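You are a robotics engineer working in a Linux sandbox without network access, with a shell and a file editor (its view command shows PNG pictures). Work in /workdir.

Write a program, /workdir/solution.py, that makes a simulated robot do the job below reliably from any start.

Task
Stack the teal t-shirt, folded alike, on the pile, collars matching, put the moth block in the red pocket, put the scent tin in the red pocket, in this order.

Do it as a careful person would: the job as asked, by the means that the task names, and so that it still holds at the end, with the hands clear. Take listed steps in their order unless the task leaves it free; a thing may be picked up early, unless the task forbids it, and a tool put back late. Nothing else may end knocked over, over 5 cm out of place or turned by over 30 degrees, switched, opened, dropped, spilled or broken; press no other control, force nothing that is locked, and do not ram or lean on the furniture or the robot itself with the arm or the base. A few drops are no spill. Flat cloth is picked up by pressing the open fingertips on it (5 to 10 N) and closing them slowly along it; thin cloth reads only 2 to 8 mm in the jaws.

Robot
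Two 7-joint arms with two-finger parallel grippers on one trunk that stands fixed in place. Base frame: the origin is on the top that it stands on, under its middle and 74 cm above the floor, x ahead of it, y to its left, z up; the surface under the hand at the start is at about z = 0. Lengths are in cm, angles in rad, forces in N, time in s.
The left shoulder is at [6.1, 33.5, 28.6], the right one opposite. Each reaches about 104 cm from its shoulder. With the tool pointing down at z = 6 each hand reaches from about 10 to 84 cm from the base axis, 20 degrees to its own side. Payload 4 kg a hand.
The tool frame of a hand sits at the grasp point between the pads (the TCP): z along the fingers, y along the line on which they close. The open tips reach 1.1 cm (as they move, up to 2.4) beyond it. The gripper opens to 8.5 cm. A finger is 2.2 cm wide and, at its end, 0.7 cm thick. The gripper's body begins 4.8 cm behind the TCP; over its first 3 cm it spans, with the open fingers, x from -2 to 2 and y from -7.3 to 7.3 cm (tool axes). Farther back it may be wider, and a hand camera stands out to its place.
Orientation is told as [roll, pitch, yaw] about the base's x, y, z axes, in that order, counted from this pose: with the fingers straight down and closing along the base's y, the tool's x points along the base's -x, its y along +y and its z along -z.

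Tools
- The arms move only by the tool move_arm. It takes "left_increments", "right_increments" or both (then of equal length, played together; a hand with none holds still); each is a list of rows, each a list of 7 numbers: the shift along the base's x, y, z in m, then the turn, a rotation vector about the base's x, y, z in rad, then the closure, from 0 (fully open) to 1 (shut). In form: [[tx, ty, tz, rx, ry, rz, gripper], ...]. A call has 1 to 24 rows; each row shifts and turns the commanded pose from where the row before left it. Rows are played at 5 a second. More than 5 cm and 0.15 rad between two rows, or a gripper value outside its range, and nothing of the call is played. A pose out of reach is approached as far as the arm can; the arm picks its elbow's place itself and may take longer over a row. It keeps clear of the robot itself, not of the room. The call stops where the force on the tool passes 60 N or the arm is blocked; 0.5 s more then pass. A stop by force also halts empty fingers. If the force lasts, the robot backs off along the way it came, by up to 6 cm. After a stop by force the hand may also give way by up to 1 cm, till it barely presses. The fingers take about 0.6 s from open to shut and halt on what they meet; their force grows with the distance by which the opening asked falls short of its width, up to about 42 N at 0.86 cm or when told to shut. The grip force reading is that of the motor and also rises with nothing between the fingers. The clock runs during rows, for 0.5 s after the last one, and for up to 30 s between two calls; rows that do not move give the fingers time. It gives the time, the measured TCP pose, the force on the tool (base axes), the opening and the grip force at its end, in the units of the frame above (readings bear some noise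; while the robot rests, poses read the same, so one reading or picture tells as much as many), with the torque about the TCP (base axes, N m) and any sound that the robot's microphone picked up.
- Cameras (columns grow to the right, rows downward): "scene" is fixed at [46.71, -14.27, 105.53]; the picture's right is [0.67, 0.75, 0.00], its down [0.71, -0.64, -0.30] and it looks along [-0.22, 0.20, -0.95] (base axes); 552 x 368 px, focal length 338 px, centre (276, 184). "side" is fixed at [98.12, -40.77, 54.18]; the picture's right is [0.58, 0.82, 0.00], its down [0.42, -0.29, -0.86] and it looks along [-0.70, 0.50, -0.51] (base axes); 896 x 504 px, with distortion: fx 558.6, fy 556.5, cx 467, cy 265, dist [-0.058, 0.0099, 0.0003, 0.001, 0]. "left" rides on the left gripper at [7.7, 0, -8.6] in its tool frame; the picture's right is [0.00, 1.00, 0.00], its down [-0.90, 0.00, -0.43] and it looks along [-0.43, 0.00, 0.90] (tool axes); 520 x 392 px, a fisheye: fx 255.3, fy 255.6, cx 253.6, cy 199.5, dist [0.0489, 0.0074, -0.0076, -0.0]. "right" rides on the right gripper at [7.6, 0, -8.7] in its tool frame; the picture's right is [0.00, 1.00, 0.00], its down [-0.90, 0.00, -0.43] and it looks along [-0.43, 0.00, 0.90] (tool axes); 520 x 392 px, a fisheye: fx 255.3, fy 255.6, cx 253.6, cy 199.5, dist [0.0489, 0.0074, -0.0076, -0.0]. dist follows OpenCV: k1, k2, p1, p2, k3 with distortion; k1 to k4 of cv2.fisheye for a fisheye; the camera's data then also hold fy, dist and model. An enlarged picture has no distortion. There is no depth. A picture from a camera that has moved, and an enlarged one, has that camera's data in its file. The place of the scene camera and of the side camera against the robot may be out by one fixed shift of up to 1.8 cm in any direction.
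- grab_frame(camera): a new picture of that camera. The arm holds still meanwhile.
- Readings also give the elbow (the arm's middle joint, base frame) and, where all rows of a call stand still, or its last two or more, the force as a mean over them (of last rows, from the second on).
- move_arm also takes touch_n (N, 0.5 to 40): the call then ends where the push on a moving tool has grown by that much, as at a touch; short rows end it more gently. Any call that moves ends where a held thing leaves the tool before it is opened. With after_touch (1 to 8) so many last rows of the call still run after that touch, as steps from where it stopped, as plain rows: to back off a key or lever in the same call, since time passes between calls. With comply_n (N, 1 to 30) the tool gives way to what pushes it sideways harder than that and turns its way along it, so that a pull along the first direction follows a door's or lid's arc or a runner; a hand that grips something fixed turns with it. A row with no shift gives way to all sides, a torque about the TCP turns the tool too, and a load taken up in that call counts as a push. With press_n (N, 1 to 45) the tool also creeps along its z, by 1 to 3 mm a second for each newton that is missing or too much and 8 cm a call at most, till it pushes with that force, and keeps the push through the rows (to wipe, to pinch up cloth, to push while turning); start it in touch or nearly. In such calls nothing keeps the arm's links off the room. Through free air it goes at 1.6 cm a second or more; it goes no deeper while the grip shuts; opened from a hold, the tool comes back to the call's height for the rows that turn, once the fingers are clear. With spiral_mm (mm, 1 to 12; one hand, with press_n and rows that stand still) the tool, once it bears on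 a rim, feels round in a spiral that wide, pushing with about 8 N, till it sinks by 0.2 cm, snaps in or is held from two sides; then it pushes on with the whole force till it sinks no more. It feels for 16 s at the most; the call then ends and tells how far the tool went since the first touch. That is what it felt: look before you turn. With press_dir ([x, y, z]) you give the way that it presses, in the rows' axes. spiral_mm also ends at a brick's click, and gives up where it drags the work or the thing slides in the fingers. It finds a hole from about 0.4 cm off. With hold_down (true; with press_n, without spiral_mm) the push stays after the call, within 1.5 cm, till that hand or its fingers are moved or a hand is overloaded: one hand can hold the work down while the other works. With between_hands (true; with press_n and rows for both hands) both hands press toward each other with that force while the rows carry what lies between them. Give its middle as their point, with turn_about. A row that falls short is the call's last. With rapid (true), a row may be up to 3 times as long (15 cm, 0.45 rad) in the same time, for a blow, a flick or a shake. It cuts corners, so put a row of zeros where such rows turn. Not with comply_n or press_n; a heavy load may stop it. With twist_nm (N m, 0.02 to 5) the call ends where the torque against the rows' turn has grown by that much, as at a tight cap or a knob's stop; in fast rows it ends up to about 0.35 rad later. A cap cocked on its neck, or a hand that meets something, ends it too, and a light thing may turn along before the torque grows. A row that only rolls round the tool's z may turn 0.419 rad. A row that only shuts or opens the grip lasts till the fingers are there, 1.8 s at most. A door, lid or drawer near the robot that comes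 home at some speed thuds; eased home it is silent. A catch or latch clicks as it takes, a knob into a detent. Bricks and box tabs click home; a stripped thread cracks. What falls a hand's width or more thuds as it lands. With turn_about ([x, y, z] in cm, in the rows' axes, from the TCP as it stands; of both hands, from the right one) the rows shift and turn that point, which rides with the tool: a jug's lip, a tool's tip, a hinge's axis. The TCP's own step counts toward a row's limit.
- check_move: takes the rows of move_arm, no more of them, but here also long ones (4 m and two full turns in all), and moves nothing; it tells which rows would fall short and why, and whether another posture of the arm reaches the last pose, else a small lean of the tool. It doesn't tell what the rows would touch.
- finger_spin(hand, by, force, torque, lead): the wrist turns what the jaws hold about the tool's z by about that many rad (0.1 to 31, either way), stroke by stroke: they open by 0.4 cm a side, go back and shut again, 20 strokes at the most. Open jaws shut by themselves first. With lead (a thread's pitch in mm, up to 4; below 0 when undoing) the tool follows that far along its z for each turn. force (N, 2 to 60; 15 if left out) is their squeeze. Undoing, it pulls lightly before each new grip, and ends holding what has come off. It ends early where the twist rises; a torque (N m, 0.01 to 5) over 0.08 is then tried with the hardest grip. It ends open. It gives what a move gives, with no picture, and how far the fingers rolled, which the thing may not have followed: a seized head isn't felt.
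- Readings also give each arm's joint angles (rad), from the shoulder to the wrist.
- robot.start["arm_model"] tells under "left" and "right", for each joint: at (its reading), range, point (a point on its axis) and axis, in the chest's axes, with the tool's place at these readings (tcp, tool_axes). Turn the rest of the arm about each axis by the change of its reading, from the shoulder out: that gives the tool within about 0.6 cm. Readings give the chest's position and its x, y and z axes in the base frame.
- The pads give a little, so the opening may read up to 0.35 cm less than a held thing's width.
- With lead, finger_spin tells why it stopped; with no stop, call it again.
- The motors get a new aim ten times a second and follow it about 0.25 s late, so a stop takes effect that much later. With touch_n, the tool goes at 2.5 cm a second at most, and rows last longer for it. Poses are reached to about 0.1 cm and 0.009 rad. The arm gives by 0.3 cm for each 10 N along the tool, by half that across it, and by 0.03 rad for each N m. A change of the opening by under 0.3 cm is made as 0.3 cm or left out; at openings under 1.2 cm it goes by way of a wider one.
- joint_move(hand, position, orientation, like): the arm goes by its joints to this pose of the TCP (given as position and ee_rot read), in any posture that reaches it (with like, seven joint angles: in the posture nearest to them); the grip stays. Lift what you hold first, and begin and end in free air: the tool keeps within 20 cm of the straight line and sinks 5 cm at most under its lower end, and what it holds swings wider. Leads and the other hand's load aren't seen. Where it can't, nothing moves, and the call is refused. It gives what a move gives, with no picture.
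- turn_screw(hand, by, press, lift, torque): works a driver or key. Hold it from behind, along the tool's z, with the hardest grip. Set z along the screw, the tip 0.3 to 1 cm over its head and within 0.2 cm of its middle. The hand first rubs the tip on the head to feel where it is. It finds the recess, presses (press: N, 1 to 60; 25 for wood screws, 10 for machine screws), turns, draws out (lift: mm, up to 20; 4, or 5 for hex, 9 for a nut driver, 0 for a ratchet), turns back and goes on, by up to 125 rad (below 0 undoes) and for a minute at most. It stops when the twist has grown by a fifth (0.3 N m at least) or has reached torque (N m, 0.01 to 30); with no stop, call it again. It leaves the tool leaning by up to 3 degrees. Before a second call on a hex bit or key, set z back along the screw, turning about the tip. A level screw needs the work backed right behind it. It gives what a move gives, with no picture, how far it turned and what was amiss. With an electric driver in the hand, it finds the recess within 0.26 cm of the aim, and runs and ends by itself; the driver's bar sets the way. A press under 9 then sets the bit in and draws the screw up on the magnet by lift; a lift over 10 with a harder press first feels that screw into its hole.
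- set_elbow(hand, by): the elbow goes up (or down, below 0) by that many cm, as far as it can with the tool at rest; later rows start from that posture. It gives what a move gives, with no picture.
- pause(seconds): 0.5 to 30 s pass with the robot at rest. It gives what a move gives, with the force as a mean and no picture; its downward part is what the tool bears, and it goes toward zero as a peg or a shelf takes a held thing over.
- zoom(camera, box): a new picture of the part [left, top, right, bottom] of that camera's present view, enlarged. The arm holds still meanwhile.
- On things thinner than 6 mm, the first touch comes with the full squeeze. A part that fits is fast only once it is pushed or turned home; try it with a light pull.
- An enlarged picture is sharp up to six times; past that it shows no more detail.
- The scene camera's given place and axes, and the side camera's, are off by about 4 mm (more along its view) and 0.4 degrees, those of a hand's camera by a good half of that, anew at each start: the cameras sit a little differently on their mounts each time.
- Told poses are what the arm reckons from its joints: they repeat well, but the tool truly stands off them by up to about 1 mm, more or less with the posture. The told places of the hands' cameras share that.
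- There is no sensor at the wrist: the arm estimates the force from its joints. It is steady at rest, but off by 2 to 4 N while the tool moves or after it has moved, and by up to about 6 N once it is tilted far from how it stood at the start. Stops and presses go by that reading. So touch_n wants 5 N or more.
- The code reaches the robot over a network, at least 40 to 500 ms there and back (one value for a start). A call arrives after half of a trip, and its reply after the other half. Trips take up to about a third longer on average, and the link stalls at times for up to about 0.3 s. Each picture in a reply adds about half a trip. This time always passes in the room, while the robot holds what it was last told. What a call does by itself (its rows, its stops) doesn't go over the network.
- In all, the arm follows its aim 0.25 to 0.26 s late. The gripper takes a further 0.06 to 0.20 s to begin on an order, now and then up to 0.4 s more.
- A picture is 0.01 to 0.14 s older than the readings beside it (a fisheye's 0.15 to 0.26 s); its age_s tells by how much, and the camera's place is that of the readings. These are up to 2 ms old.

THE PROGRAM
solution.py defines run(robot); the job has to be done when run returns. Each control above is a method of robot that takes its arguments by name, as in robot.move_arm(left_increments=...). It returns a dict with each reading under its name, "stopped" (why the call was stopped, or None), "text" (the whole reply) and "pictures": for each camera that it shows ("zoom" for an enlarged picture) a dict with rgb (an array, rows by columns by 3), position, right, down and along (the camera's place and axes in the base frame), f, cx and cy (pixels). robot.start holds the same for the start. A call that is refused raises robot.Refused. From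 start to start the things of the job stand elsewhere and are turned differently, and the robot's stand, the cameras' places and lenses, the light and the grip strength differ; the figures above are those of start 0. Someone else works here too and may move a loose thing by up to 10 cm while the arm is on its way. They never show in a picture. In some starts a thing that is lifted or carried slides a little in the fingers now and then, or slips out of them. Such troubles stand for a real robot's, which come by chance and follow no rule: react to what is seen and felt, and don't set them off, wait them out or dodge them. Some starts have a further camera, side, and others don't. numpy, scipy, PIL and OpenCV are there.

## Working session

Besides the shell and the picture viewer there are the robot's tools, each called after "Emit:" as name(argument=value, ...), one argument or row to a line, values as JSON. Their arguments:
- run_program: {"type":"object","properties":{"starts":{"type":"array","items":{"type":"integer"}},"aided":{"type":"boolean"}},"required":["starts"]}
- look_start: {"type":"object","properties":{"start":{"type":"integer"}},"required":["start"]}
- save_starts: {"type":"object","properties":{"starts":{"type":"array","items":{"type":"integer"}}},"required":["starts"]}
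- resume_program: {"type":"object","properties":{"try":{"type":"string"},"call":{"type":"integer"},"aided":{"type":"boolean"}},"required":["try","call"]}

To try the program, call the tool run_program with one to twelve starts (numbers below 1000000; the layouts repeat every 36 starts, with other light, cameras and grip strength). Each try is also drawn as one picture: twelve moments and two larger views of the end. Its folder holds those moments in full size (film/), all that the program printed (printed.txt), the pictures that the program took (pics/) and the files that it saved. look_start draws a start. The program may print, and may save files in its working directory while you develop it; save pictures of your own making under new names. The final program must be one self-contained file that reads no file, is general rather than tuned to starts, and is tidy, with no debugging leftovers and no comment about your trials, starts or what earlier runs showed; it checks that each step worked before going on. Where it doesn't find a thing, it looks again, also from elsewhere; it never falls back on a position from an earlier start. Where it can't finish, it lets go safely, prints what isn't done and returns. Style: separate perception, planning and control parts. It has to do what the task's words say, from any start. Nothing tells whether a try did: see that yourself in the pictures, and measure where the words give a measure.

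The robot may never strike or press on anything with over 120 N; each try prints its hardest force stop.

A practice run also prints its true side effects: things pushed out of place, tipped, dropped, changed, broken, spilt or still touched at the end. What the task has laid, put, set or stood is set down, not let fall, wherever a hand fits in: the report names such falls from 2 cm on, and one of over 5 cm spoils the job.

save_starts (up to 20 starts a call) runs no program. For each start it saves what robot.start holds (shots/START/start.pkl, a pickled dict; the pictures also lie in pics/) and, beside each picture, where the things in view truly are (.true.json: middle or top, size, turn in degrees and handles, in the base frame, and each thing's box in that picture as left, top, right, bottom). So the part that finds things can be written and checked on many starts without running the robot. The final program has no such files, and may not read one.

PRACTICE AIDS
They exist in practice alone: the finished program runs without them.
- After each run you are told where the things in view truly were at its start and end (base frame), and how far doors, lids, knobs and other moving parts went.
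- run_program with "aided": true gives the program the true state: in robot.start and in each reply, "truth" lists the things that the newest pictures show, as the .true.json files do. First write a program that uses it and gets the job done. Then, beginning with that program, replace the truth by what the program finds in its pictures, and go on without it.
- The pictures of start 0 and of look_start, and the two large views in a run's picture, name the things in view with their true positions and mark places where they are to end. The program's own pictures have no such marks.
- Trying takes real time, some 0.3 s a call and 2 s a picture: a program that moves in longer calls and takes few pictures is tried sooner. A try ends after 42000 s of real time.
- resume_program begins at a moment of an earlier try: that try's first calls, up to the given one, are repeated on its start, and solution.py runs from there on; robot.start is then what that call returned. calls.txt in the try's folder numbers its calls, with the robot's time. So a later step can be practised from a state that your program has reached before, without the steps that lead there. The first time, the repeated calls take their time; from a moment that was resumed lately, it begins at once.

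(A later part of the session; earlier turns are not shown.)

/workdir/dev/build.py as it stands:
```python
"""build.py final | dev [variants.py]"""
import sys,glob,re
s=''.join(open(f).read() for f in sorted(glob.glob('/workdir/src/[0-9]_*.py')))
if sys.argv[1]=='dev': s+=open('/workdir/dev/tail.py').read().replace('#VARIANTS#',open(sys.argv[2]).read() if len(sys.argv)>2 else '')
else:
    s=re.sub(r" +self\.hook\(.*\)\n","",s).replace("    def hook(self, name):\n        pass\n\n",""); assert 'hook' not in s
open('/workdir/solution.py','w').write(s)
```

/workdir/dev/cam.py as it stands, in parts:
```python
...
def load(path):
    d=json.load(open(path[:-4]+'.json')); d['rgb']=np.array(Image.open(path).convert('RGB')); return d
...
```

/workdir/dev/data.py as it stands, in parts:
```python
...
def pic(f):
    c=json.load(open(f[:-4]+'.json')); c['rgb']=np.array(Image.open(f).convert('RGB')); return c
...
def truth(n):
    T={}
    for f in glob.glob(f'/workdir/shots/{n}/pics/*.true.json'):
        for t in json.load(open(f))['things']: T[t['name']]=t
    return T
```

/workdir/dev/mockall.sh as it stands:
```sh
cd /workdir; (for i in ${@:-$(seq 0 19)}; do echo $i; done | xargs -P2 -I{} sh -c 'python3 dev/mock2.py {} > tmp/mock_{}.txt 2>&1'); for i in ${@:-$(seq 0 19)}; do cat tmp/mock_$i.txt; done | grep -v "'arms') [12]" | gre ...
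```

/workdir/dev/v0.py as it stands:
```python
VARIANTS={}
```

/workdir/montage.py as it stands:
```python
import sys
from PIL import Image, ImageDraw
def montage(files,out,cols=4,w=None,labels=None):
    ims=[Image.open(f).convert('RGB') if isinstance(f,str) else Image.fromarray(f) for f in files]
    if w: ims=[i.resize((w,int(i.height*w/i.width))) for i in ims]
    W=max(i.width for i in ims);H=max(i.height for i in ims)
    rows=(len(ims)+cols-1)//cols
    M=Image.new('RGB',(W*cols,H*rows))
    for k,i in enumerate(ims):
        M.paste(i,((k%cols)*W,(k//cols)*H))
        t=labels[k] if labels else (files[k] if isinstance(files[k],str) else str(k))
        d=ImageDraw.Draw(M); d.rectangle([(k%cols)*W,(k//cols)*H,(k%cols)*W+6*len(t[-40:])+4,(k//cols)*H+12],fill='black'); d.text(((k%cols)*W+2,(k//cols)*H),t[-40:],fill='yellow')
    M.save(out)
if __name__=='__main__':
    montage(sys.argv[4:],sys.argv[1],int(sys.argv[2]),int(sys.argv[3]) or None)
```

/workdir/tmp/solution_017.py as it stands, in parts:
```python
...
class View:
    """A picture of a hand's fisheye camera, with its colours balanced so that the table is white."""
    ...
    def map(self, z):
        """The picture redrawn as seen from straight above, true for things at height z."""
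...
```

View /workdir/runs/017_start25/film.png

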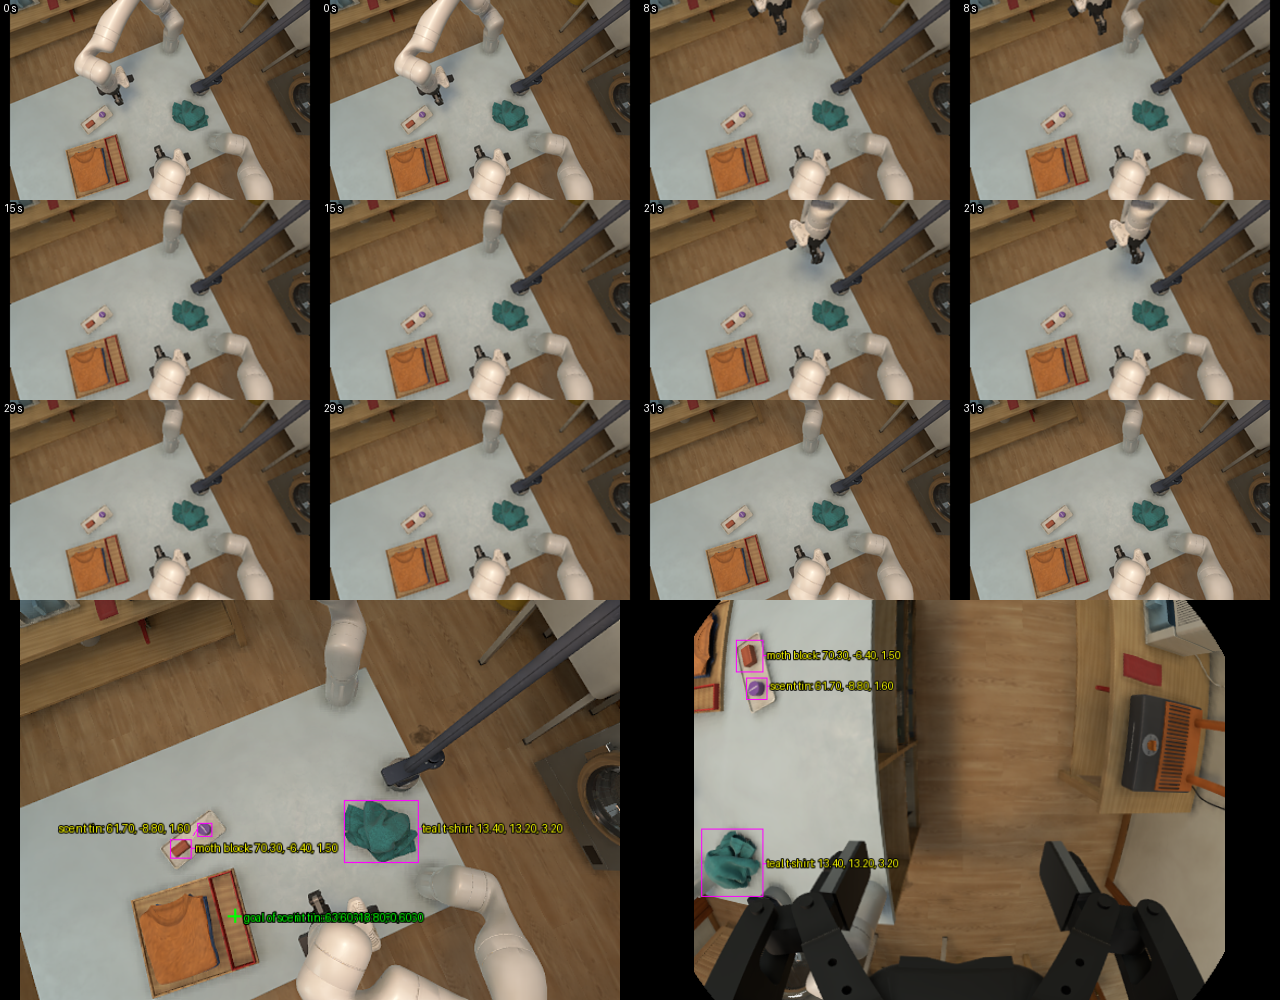

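View /workdir/runs/017_start27/film.png

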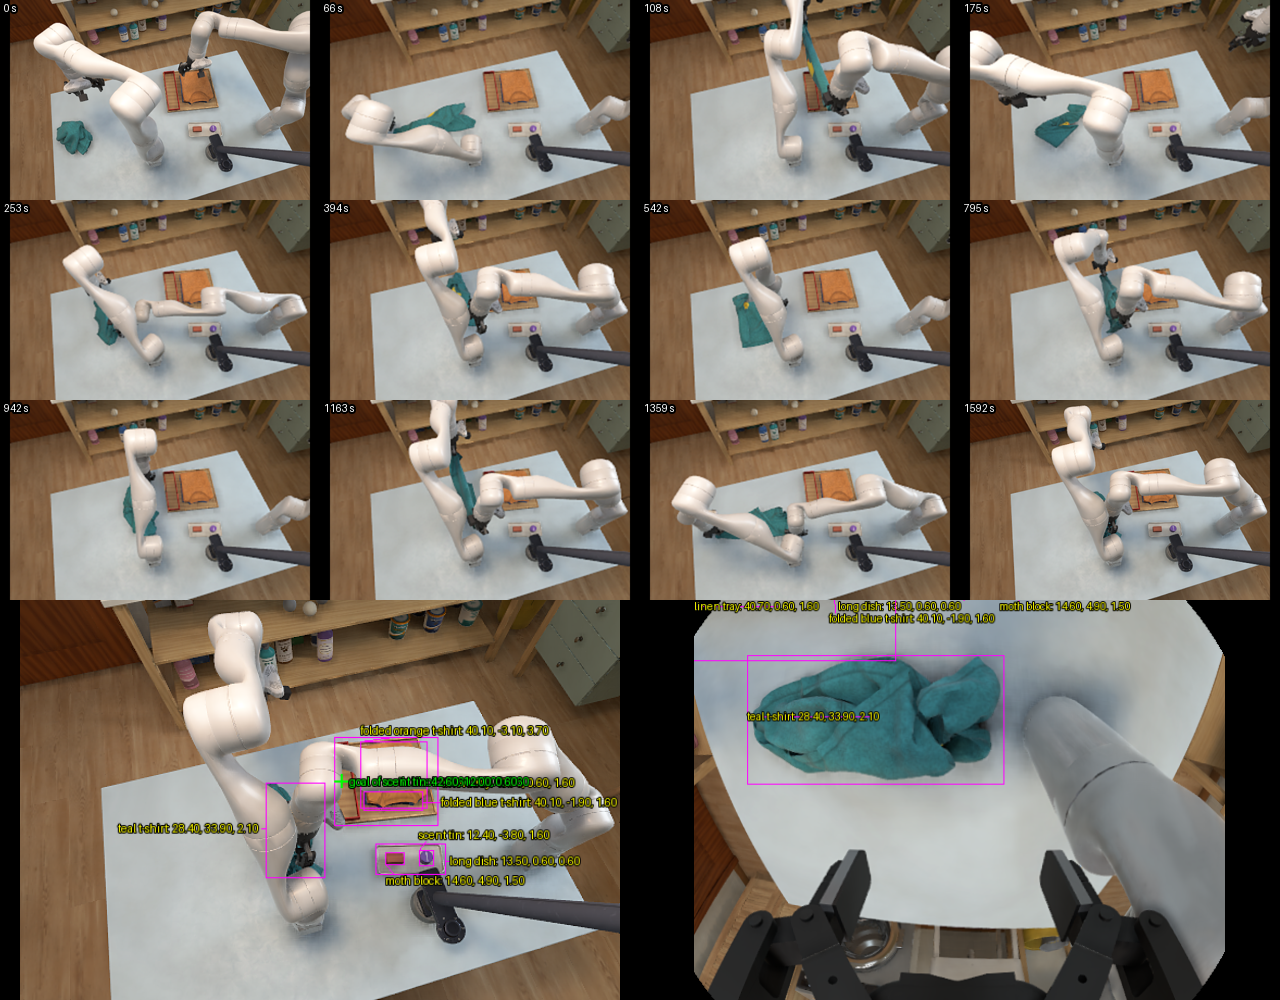

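View /workdir/runs/017_start28/film.png

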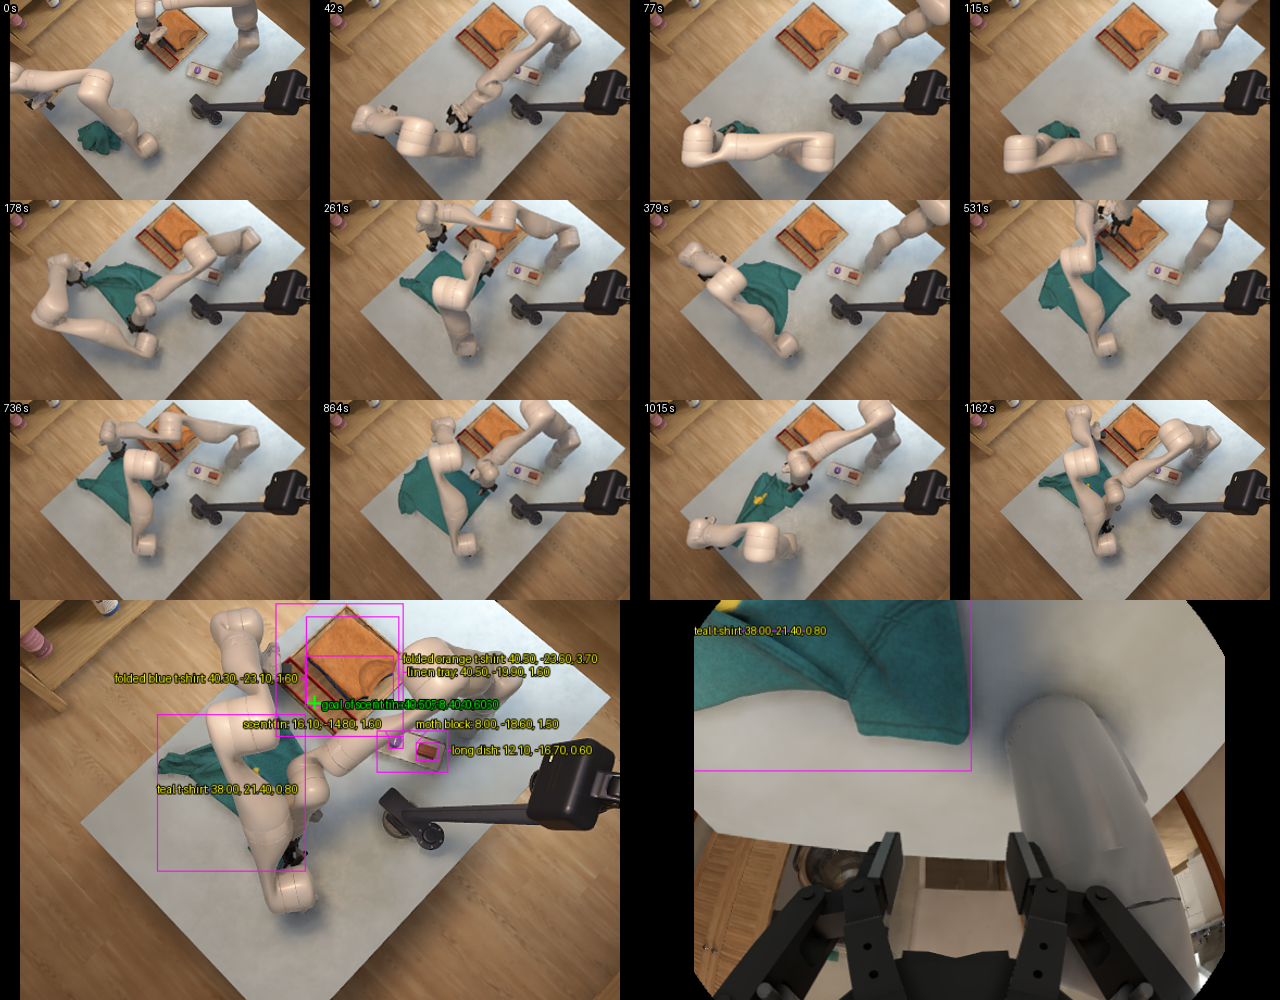

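Emit:
save_starts(
  starts=[20,21,22,23,24,25,26,27,28,29,30,31,32,33,34,35],
)

```text
shots/20: start.pkl, pics/000_scene.true.json, pics/000_right.true.json, pics/000_left.true.json, pics/000_side.true.json
shots/21: start.pkl, pics/000_scene.true.json, pics/000_right.true.json, pics/000_left.true.json, pics/000_side.true.json
shots/22: start.pkl, pics/000_scene.true.json, pics/000_right.true.json, pics/000_left.true.json, pics/000_side.true.json
shots/23: start.pkl, pics/000_scene.true.json, pics/000_right.true.json, pics/000_left.true.json, pics/000_side.true.json
shots/24: start.pkl, pics/000_scene.true.json, pics/000_right.true.json, pics/000_left.true.json, pics/000_side.true.json
shots/25: start.pkl, pics/000_scene.true.json, pics/000_right.true.json, pics/000_left.true.json, pics/000_side.true.json
shots/26: start.pkl, pics/000_scene.true.json, pics/000_right.true.json, pics/000_left.true.json, pics/000_side.true.json
shots/27: start.pkl, pics/000_scene.true.json, pics/000_right.true.json, pics/000_left.true.json, pics/000_side.true.json
shots/28: start.pkl, pics/000_scene.true.json, pics/000_right.true.json, pics/000_left.true.json, pics/000_side.true.json
shots/29: start.pkl, pics/000_scene.true.json, pics/000_right.true.json, pics/000_left.true.json, pics/000_side.true.json
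shots/30: start.pkl, pics/000_scene.true.json, pics/000_right.true.json, pics/000_left.true.json, pics/000_side.true.json
shots/31: start.pkl, pics/000_scene.true.json, pics/000_right.true.json, pics/000_left.true.json, pics/000_side.true.json
shots/32: start.pkl, pics/000_scene.true.json, pics/000_right.true.json, pics/000_left.true.json, pics/000_side.true.json
shots/33: start.pkl, pics/000_scene.true.json, pics/000_right.true.json, pics/000_left.true.json, pics/000_side.true.json
shots/34: start.pkl, pics/000_scene.true.json, pics/000_right.true.json, pics/000_left.true.json, pics/000_side.true.json
shots/35: start.pkl, pics/000_scene.true.json, pics/000_right.true.json, pics/000_left.true.json, pics/000_side.true.json
```

```bash
cd /workdir && ls dev && cat dev/mock2.py && head -c 1500 runs/017_start28/calls.txt; ls -la --time-style=full-iso runs/017_start*/printed.txt | awk '{print $7,$9}'
```

```text
build.py
cam.py
data.py
dry3.py
e2.py
e3.py
ed.py
edges.py
final.py
folds.py
grips.py
hems.py
hemset.py
kin.py
laid.py
lib.py
mock.py
mock2.py
mock3.py
mockall.sh
pinchview.py
prof.py
rep.py
runpics.py
seq.py
sheet.py
steps.py
stowlog.py
strips.py
t_items.py
t_per.py
t_pocket.py
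tail.py
true.py
v0.py
v10.py
v11.py
v12.py
v13.py
v14.py
v5.py
v6.py
v7.py
v8.py
v9.py
"""Offline stand-in: arm kinematics, flat-shaded pictures and a scripted shirt."""
import sys,os,pickle,json,glob,numpy as np,cv2
sys.path[:0]=['/workdir','/workdir/dev']
from kin import Arm,R0; import data
from scipy.spatial.transform import Rotation as Rot
n=int(sys.argv[1]); d=f"/workdir/tmp/dry_start{n}"; n%=36; os.makedirs(d,exist_ok=True); os.chdir(d)
import solution as S
def shape(f,k):
    s=[x for x in data.snaps('/workdir/runs/004_start8') if 'left' in x[0]][k]; C=S.find_shirt(S.View(data.pic(s[0])),.3); return f(C).local(C)
def heapframe(C): a,b=S.find_tips(C,None,np.zeros(2)); return S.Frame(a.origin,S.angle(b.origin-a.origin))
HEAP=shape(heapframe,0); OUT=shape(lambda C:S.find_hem(C,1.6,13),1); FLAT=shape(lambda C:S.find_hem(C,.3,20),2)
def seg(p,q,a,b):
    t=np.linspace(0,1,12)[:,None]; return np.linalg.norm((p+t*(q-p))[:,None]-(a+t*(b-a))[None],axis=2).min()
class Mock:
    class Refused(Exception): pass
    def __init__(s):
        s.start=pickle.load(open(f'/workdir/shots/{n}/start.pkl','rb')); s.T=T=data.truth(n); s.s=dict(s.start,text='',stopped=None); s.worst={}
        s.arm={h:Arm(s.start,h) for h in S.HANDS}
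        for a in s.arm.values(): a.rng[2]=[-1e-3,1e-3]
        s.q={h:np.array(s.start[h+'_joint angles']) for h in S.HANDS}; s.fresh={h:True for h in S.HANDS}
        t=np.array(T['teal t-shirt']['own_corners'])[:,:2]; f=S.Frame(t[2],S.angle(t[3]-t[2])); f.origin=f.at(-1.6); s.put(f,HEAP)
        if 'HEAPAT' in os.environ:
            deg,x,y=map(float,os.environ['HEAPAT'].split(',')); f=S.Frame(np.array([x,y]),np.radians(deg)); f.origin=f.at(-12.8); s.put(f,HEAP); T['teal t-shirt']['centre']=[x,y,1]
        s.left=T['teal t-shirt']['centre'][1]+16; s.far=61.2 if n in(9,14,16) else 71.3
        if 'red pocket' in T: p=T['red pocket']; s.pocket=S.Frame(np.array(p['top'][:2]),np.radians(p['yaw']-90))
        else: s.pocket=S.Frame(np.array([53.,-28]),0.)
        s.items={i:S.Frame(np.array(T[i.name]['centre'][:2]),np.radians(T[i.name]['yaw']+90)) for i in(S.BLOCK,S.TIN)}; s.held=None
        s.left=max(s.left,s.pocket.origin[1]+66)
    def put(s,f,L,z=.3): s.shirt=np.c_[f.origin+L[:,:1]*f.along+L[:,1:]*f.across,np.full(len(L),z)]
    def warn(s,key,val,msg):
        import inspect; w=[f.function for f in inspect.stack(0) if f.function in('survey','fetch','trail_out','turn_over','shake_out','lay_flat','fold_side','double','transfer','stack','stow','see_shirt','pat_down','put_shirt_down','stack_shirt')][0]
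        k=(w,key)
        if val>s.worst.get(k,(-1e9,))[0]: s.worst[k]=(val,msg)
    def set(s,h,p,R,q0):
        q0=np.array(q0,float); q0[2]=0; q,ep,er=s.arm[h].ik(np.array(p),R,q0,150); s.q[h]=q
        if ep>.5 or er>.05: s.warn(h+' short',ep+10*er,f'{np.round(p)} {ep:.1f} {er:.2f} q{q.round(1)}')
        if q[3]>2.5: s.warn(h+' j4',q[3],f'{q[3]:.2f} {np.round(p)}')
        if abs(q[5])<.1: s.warn(h+' j6',-abs(q[5]),f'{q[5]:.2f} {np.round(p)}')
        if abs(q[6])>2.85: s.warn(h+' j7',abs(q[6]),f'{q[6]:.2f}')
        s.s[h+'_position']=list(p); s.s[h+'_ee_rot']=list(R.as_euler('xyz')); s.s[h+'_joint angles']=list(q)
    def caps(s,h):
        x,R,P,A=s.arm[h].fk(s.q[h]); sh=S.SHOULDER[h]; g=3.0+.27*s.s[h+'_grip_width']
        return dict(base=(sh*[1,1,0],sh,4.7),upper=(sh,P[3],4.7),fore=(P[3],P[5],4.5),wrist=(P[5],x-R[:,2]*13,4.4),knuckle=(x-R[:,2]*6.5-R[:,1]*g,x-R[:,2]*6.5+R[:,1]*g,2),cam=(x+R@[7.7,0,-8.6],x+R@[7.7,0,-12],2.6))
    def clear(s):
        if any(s.fresh.values()): return
        L,Rr=s.caps('left'),s.caps('right'); M=dict(mast=(np.array([2,0,0.]),np.array([2,0,100.]),2))
        own=lambda C:({k:C[k] for k in('wrist','knuckle','cam')},{k:C[k] for k in('base','upper')})
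        for nm,(A,B) in dict(arms=(L,Rr),lmast=(L,M),rmast=(Rr,M),lown=own(L),rown=own(Rr)).items():
            c,w=min((seg(a[0],a[1],b[0],b[1])-a[2]-b[2],(i,j)) for i,a in A.items() for j,b in B.items())
            if c<3: s.warn(nm,-c,f"{c:.1f} {w} L{np.round(s.s['left_position'])} R{np.round(s.s['right_position'])}")
    def joint_move(s,hand,position,orientation,like):
        s.s=dict(s.s); s.fresh[hand]=False; s.set(hand,position,Rot.from_euler('xyz',orientation),like); s.clear(); return s.s
    def move_arm(s,**k):
        s.s=dict(s.s); H=[h for h in S.HANDS if h+'_increments' in k]; N=len(k[H[0]+'_increments']); assert N<=24
        for i in range(N):
            for h in H:
                r=k[h+'_increments'][i]; assert np.linalg.norm(r[:3])<=.05 and np.linalg.norm(r[3:6])<=.15 and 0<=r[6]<=1,r
                p=np.array(s.s[h+'_position'])+np.array(r[:3])*100; R=Rot.from_rotvec(r[3:6])*Rot.from_euler('xyz',s.s[h+'_ee_rot'])
                if s.fresh[h]: s.s[h+'_position']=list(p)
                else: s.set(h,p,R,s.q[h])
                w=max(.5,8.5*(1-r[6]))
                if h=='right':
                    tip=(p+2.4*R.apply([0,0,-1])); hd=S.angle(R.apply([0,1,0]))
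                    for it,f in s.items.items():
                        if s.held is None and np.linalg.norm(f.origin-tip[:2])<1 and tip[2]<2 and w<(sp:=it.length if abs(np.cos(hd-f.yaw))>.7 else it.width): s.held=it; s.sp=sp; s.rel=f.yaw-hd
                    if s.held:
                        s.items[s.held]=S.Frame(tip[:2],hd+s.rel)
                        if w>s.sp: s.held=None
                        else: w=s.sp
                s.s[h+'_grip_width']=w
            if i%2==(N-1)%2: s.clear()
        s.s['clock']+=.5+.2*N; return s.s
    def zoom(s,camera,box): return dict(s.s,pictures=dict(zoom=s.start['pictures']['left']))
    def grab_frame(s,camera):
        if camera not in S.HANDS: return dict(s.s,pictures=s.start['pictures'])
        R=Rot.from_euler('xyz',s.s[camera+'_ee_rot']).as_matrix()@R0
        c=dict(s.start['pictures'][camera],position=s.s[camera+'_position']+R@[7.7,0,-8.6],right=R@[0,1,0],down=R@[-.902,0,-.431],along=R@[-.431,0,.902],rgb=np.full((392,520,3),(150,100,60),np.uint8))
        V=S.View(c); im=c['rgb']
        def poly(P,col,dense=True):
            P=np.array(P,float)
            if dense: P=np.vstack([a+np.linspace(0,1,60)[:,None]*(b-a) for a,b in zip(P,np.roll(P,-1,0))])
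            l=(P-V.origin)@V.axes.T; r=np.linalg.norm(l[:,:2],axis=1); t=np.arctan2(r,l[:,2]); u=V.centre+V.focal*l[:,:2]*(np.where(t<1.3,t*np.polyval(V.lens,t*t),t*1.07)/r)[:,None]
            u=(u*16).astype(np.int32); cv2.fillPoly(im,[u if dense is not None else cv2.convexHull(u)],col,cv2.LINE_AA,4)
        box=lambda f,a,b,z:[[*f.at(i*a/2,j*b/2),z] for i,j in((1,1),(1,-1),(-1,-1),(-1,1))]
        poly([[s.far,s.left,0],[s.far,s.left-128,0],[s.far-80,s.left-128,0],[s.far-80,s.left,0]],(200,200,200))
        poly(box(S.Frame(s.pocket.at(0,-11.5),s.pocket.yaw),28,31,3.2),(180,137,97)); poly(box(s.pocket,26.8,6.8,3.6),(170,45,42)); poly(box(s.pocket,25.6,5.6,3.6),(180,137,97))
        poly(box(S.Frame(s.pocket.at(0,-15.25),s.pocket.yaw),21.8,18.1,4.2),(205,127,74))
        for it,f in s.items.items(): poly(S.solid_points(it,f,.4),(150,105,178) if it.is_round else (190,102,80),None)
        poly(s.shirt,(60,135,125),False)
        if s.shirt[0,2]>5: poly(box(S.Frame(s.shirt[:,:2].mean(0),0.),7,7,5.8),(200,185,70))
        if s.s[camera+'_grip_width']>6:
            for x in(150,365): cv2.fillPoly(im,[np.array([[x-12,240],[x+12,240],[x+(x-257)*.6+45,392],[x+(x-257)*.6-45,392]],np.int32)],(25,25,25))
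        return dict(s.s,pictures={camera:c})
M=Mock(); BOX=np.array([[a*11.,b*9] for a,b in((1,1),(1,-1),(-1,-1),(-1,1))])
def after(name,fn):
    old=getattr(S.Job,name)
    def new(self,*a): r=old(self,*a); fn(self,*a); return r
    setattr(S.Job,name,new)
after('shake_out',lambda j,*o:M.put(S.Frame(j.shirt_at+[4.5,-13.5],1.65),OUT))
after('trail_out',lambda j,*a:M.put(S.Frame(j.shirt_at+[-6,8],1.5),np.c_[24*np.cos(np.arange(0,6.28,.05)),8*np.sin(np.arange(0,6.28,.05))]))
after('lay_flat',lambda j,*a:M.put(j.flat,FLAT))
def folded(j,o,f,fold,hw=float(os.environ.get('HW',8.4))):
    side=fold.side
    L=f.local(M.shirt[:,:2]); L[:,1]=side*np.minimum(side*L[:,1],hw); M.put(f,L)
after('fold_side',folded)
after('double',lambda j,o,f:M.put(S.Frame(f.at(8),f.yaw),np.vstack([a+np.linspace(0,1,30)[:,None]*(b-a) for a,b in zip(BOX,np.roll(BOX,-1,0))]),1.))
for nm in('transfer',): after(nm,lambda j,*a:M.put(j.pile,np.vstack([a+np.linspace(0,1,30)[:,None]*(b-a) for a,b in zip(BOX,np.roll(BOX,-1,0))]),5.8))
import io,contextlib; o=io.StringIO()
with contextlib.redirect_stdout(o): S.run(M)
site=[l for l in open('log.txt') if l.startswith('SITE')]
print(n,o.getvalue().replace('\n',' | ')[-700:],site and site[0][5:-1],f"clock {M.s['clock']:.0f}")
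for k,v in M.worst.items(): print('    ',k,v[1])
1 8.6 s joint_move
2 16.8 s joint_move
3 17.0 s grab_frame
4 18.9 s joint_move
5 19.0 s grab_frame
6 22.1 s joint_move
7 24.0 s joint_move
8 24.1 s grab_frame
9 27.6 s joint_move
10 27.7 s grab_frame
11 31.7 s joint_move
12 36.1 s move_arm
13 37.4 s move_arm
14 37.6 s grab_frame
15 37.9 s grab_frame
16 39.4 s move_arm
17 40.8 s move_arm
18 41.7 s move_arm
19 47.2 s joint_move
20 48.6 s move_arm
21 52.3 s joint_move
22 52.4 s grab_frame
23 56.4 s joint_move
24 61.5 s joint_move
25 62.9 s move_arm
26 63.0 s grab_frame
27 63.4 s grab_frame
28 64.9 s move_arm
29 66.3 s move_arm
30 67.2 s move_arm
31 72.3 s joint_move
32 73.6 s move_arm
33 77.4 s joint_move
34 77.6 s grab_frame
35 81.6 s joint_move
36 86.7 s joint_move
37 88.1 s move_arm
38 88.3 s grab_frame
39 88.6 s grab_frame
40 90.1 s move_arm
41 91.6 s move_arm
42 92.5 s move_arm
43 97.6 s joint_move
44 98.9 s move_arm
45 102.7 s joint_move
46 102.8 s grab_frame
47 105.6 s joint_move
48 108.7 s joint_move
49 114.7 s move_arm
50 115.6 s move_arm
51 118.1 s move_arm
52 123.9 s move_arm
53 128.7 s move_arm
54 131.9 s move_arm
55 132.8 s move_arm
56 135.4 s joint_move
57 136.7 s move_arm
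58 146.0 s joint_move
59 146.1 s grab_frame
60 148.5 s joint_move
61 148.7 s grab_frame
62 152.3 s joint_move
63 157.1 s joint_move
64 158.5 s move_arm
65 158.7 s grab_frame
66 159.0 s grab_frame
67 160.2 s move_arm
68 162.7 s move_arm
69 167.8 s move_arm
70 169.4 s move_arm
71 170.5 s move_arm
72 171.4 s move_arm
73 172.3 s move_arm
74 173.3 s m01:49:53.464418617 runs/017_start20/printed.txt
01:31:27.608468280 runs/017_start21/printed.txt
01:27:59.524477625 runs/017_start22/printed.txt
01:29:02.032474818 runs/017_start23/printed.txt
01:32:26.620465630 runs/017_start24/printed.txt
00:24:15.752649346 runs/017_start25/printed.txt
01:29:38.824473165 runs/017_start26/printed.txt
05:41:28.745561291 runs/017_start27/printed.txt
03:03:02.166883328 runs/017_start28/printed.txt
01:34:27.444460204 runs/017_start29/printed.txt
01:33:23.456463077 runs/017_start30/printed.txt
01:33:30.864462745 runs/017_start31/printed.txt
```

```bash
cd /workdir && cat dev/data.py | head -40; python3 - <<'E'
import sys; sys.path[:0]=['dev','.']
import data,numpy as np,pickle
for n in range(36):
    T=data.truth(n); s=T.get('teal t-shirt'); p=T.get('red pocket'); d=T.get('long dish'); st=pickle.load(open(f'shots/{n}/start.pkl','rb'))
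    c=np.array(s['own_corners'])[:,:2]; 
    print(n,'shirt',s['centre'][:2],'%.0f'%np.degrees(np.arctan2(*(c[3]-c[2])[::-1])),'pocket',p and (p['top'][:2],p['yaw']),'dish',d and (d['centre'][:2],d['yaw']),'L',np.round(st['left_position'][:2]),'R',np.round(st['right_position'][:2]))
E
sed -i 's/s.far=61.2 if n in(9,14,16) else 71.3/s.far=61.2 if n in(9,14,16,24,27,28) else 71.3/' dev/mock2.py; python3 dev/build.py dev dev/v0.py; bash dev/mockall.sh 28 32 33 34 35 27| cut -c1-250; cp tmp/solution_017.py solution.py
```

```text
import re,ast,json,glob,os,numpy as np
from PIL import Image
def pic(f):
    c=json.load(open(f[:-4]+'.json')); c['rgb']=np.array(Image.open(f).convert('RGB')); return c
def snaps(run):
    """(file, truth) of the snaps of a run-004 style try"""
    L=[(m[1],ast.literal_eval(m[2])) for m in re.findall(r'snap #(\d+) (\w+) (\{.*\})',open(run+'/printed.txt').read())]
    F=[f for f in sorted(glob.glob(run+'/pics/*.png')) if not os.path.basename(f).startswith('000')]
    return [(f,t) for f,(c,t) in zip(F,L) if c in f]
def truth(n):
    T={}
    for f in glob.glob(f'/workdir/shots/{n}/pics/*.true.json'):
        for t in json.load(open(f))['things']: T[t['name']]=t
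    return T
0 shirt [43.9, 45.5] 13 pocket ([51.9, -8.9], 91.0) dish ([25.6, -12.3], -180.0) L [47. 44.] R [38. -1.]
1 shirt [50.7, 38.8] 51 pocket ([54.7, -17.9], 76.0) dish ([22.5, -30.5], -80.0) L [42. 18.] R [ 43. -16.]
2 shirt [43.0, 53.0] 23 pocket ([53.9, -10.2], 81.0) dish ([21.8, -22.8], 145.0) L [52. 41.] R [38. -3.]
3 shirt [47.1, 30.6] 44 pocket ([55.6, -22.8], 89.0) dish ([22.6, -42.6], 15.0) L [46.  6.] R [ 34. -71.]
4 shirt [53.3, 28.7] 36 pocket ([54.9, -30.3], 81.0) dish ([26.1, -54.5], 179.0) L [54.  3.] R [ 26. -76.]
5 shirt [52.2, 41.8] 42 pocket ([52.4, -23.8], 91.0) dish ([31.2, -30.3], -173.0) L [43. 16.] R [ 43. -15.]
6 shirt [40.9, 29.0] 37 pocket ([54.5, -20.9], 85.0) dish ([25.8, -38.9], 179.0) L [44. 14.] R [ 50. -38.]
7 shirt [43.1, 36.7] 30 pocket ([49.2, -22.7], 97.0) dish ([21.2, -19.6], 79.0) L [37. 27.] R [ 43. -16.]
8 shirt [43.7, 27.3] 15 pocket ([50.8, -37.4], 93.0) dish ([22.1, -39.6], 22.0) L [46.  6.] R [ 34. -31.]
9 shirt [35.9, 39.0] 24 pocket ([40.3, -18.4], 95.0) dish None L [44. 31.] R [45. -7.]
10 shirt [48.8, 49.9] 12 pocket ([48.3, -12.7], 96.0) dish ([21.2, -11.4], 125.0) L [49. 43.] R [38.  0.]
11 shirt [48.3, 28.5] 35 pocket ([52.2, -30.2], 92.0) dish ([21.4, -28.7], -39.0) L [43. 17.] R [ 45. -30.]
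12 shirt [39.1, 41.1] 20 pocket ([51.3, -25.7], 93.0) dish ([24.0, -35.1], 130.0) L [42. 19.] R [ 40. -23.]
13 shirt [49.3, 42.5] 16 pocket ([44.1, -27.8], 110.0) dish ([21.4, -34.7], 1.0) L [42. 19.] R [ 42. -19.]
14 shirt [33.6, 39.1] 44 pocket ([44.2, -19.6], 82.0) dish None L [43. 34.] R [54. -8.]
15 shirt [52.5, 31.3] 41 pocket ([55.4, -22.4], 84.0) dish ([21.9, -31.1], -11.0) L [45. 10.] R [ 48. -25.]
16 shirt [29.7, 40.8] 51 pocket ([40.9, -16.8], 100.0) dish ([14.7, -14.0], -17.0) L [46. 42.] R [46. -4.]
17 shirt [38.5, 45.4] 41 pocket ([49.7, -8.5], 77.0) dish ([23.2, -16.4], -2.0) L [45. 31.] R [37. -7.]
18 shirt [51.6, 32.0] 8 pocket ([47.6, -33.4], 109.0) dish ([25.1, -39.1], -6.0) L [45. 10.] R [ 45. -30.]
19 shirt [49.8, 51.6] 16 pocket ([48.1, -7.8], 92.0) dish ([21.0, -11.5], 105.0) L [44. 40.] R [37.  3.]
20 shirt [43.0, 37.2] 34 pocket ([48.2, -17.8], 94.0) dish ([18.2, -34.2], -4.0) L [41. 21.] R [ 44. -15.]
21 shirt [41.9, 41.7] 48 pocket ([53.1, -16.9], 80.0) dish ([24.4, -31.4], -15.0) L [48. 25.] R [ 50. -20.]
22 shirt [47.0, 32.2] 14 pocket ([54.2, -31.6], 91.0) dish ([24.7, -30.2], -77.0) L [43. 17.] R [ 46. -28.]
23 shirt [49.4, 42.8] 27 pocket ([49.9, -10.8], 81.0) dish ([21.5, -14.9], -8.0) L [43. 33.] R [45. -7.]
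24 shirt [35.4, 46.8] 53 pocket ([41.9, -14.0], 86.0) dish ([17.8, -28.6], 6.0) L [41. 21.] R [ 44. -14.]
25 shirt [13.4, 13.2] 123 pocket ([63.6, 18.8], 174.0) dish ([66.0, -7.6], -74.0) L [38. 27.] R [ 45. -10.]
26 shirt [51.4, 24.7] 33 pocket ([53.8, -33.7], 88.0) dish ([26.0, -42.0], 156.0) L [54.  2.] R [ 49. -49.]
27 shirt [29.9, 73.4] 25 pocket ([42.6, 12.0], 81.0) dish ([13.5, 0.6], -14.0) L [34. 53.] R [37.  4.]
28 shirt [28.2, 48.0] 20 pocket ([40.5, -8.4], 90.0) dish ([12.1, -16.7], 115.0) L [51. 49.] R [38. -1.]
29 shirt [44.0, 28.8] 38 pocket ([50.5, -23.5], 94.0) dish ([24.2, -46.0], -12.0) L [46.  4.] R [ 25. -62.]
30 shirt [45.5, 31.4] 16 pocket ([51.8, -37.4], 94.0) dish ([22.5, -29.8], 22.0) L [45. 11.] R [ 44. -32.]
31 shirt [43.4, 37.1] 42 pocket ([52.8, -18.0], 83.0) dish ([22.0, -21.5], -46.0) L [47. 33.] R [ 43. -15.]
32 shirt [48.4, 37.4] 18 pocket ([53.0, -19.4], 89.0) dish ([21.3, -20.5], -52.0) L [45. 30.] R [ 45. -11.]
33 shirt [47.6, 37.6] 14 pocket ([50.7, -13.4], 94.0) dish ([21.0, -20.6], 138.0) L [46. 30.] R [37. -8.]
34 shirt [41.7, 27.8] 28 pocket ([45.1, -21.7], 85.0) dish ([17.8, -24.8], -9.0) L [43. 16.] R [ 43. -17.]
35 shirt [38.6, 43.9] 40 pocket ([45.3, -23.0], 91.0) dish ([19.2, -23.6], -1.0) L [39. 25.] R [ 44. -15.]
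28 Done. |  [18. 21.] 0.0 far 61 left 64 clock 112
     ('shake_out', 'right j6') -0.01 [18. 43.  3.]
     ('shake_out', 'arms') -0.4 ('base', 'knuckle') L[37. 52. 16.] R[17. 36. 16.]
     ('lay_flat', 'right j7') -2.87
     ('lay_flat', 'lown') 2.7 ('knuckle', 'base') L[16. 35. 10.] R[14.  7. 10.]
     ('see_shirt', 'right j7') -2.87
     ('see_shirt', 'lown') 0.1 ('knuckle', 'base') L[12. 31. 15.] R[ 33. -36.  38.]
     ('fold_side', 'arms') -3.7 ('upper', 'fore') L[46. 40.  8.] R[20. 36.  8.]
     ('see_shirt', 'arms') 0.0 ('upper', 'fore') L[46. 17. 14.] R[21. 22. 14.]
     ('double', 'right j7') -2.90
     ('double', 'rmast') 1.7 ('fore', 'mast') L[12. 31. 10.] R[11. 11. 11.]
     ('double', 'lown') 0.8 ('knuckle', 'base') L[12. 31. 10.] R[11. 11. 11.]
     ('see_shirt', 'rmast') 1.7 ('fore', 'mast') L[12. 31. 14.] R[11. 11. 14.]
     ('stow', 'rmast') -0.7 ('wrist', 'mast') L[33. 36. 38.] R[  6. -15.  12.]
32 Done. |  [25.  9.] 0.1 far 71 left 53 clock 112
33 Done. |  [26.  8.] 0.3 far 71 left 54 clock 116
34 Done. |  [26.  3.] 0.2 far 71 left 44 clock 113
35 Done. |  [25.  5.] 0.2 far 71 left 60 clock 114
27 Done. |  [19. 27.] 0.5 far 61 left 80 clock 133
     ('shake_out', 'right j7') -2.88
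     ('shake_out', 'arms') -6.7 ('upper', 'fore') L[55. 55. 12.] R[17. 54. 12.]
     ('see_shirt', 'arms') -6.9 ('upper', 'fore') L[55. 55. 14.] R[17. 54. 14.]
     ('lay_flat', 'lown') 1.1 ('knuckle', 'base') L[10. 39. 10.] R[23. 13. 10.]
     ('see_shirt', 'lown') -1.6 ('knuckle', 'base') L[ 9. 32. 15.] R[ 33. -36.  38.]
     ('fold_side', 'arms') -8.6 ('upper', 'wrist') L[37. 52.  9.] R[15. 38.  7.]
     ('fold_side', 'rmast') -1.6 ('upper', 'mast') L[35. 57. 12.] R[13. 34. 12.]
     ('double', 'lown') -1.0 ('knuckle', 'base') L[ 9. 32. 10.] R[18. 15. 11.]
```

```bash
cd /workdir && python3 - <<'E'
import sys,glob; sys.path[:0]=['dev','.']
import data,numpy as np,cv2,json,importlib.util
spec=importlib.util.spec_from_file_location('S','tmp/solution_017.py'); S=importlib.util.module_from_spec(spec); sys.modules['S']=S; spec.loader.exec_module(S)
from montage import montage
ims=[];labs=[]
fs=sorted(glob.glob('runs/017_start28/pics/*_left.png'))[1:]
for f in fs:
    p=data.pic(f)
    if p['position'][2]<45: continue
    v=S.View(p); m=(v.map(.3)*205).clip(0,255).astype(np.uint8)[:400,250:780][::-1,::-1]
    ims.append(cv2.resize(m,None,fx=.6,fy=.6)); labs.append(f[-12:-9])
montage(ims[:20],'tmp/m2.png',5,None,labs[:20]); print(len(ims))
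E
```

```text
34
```

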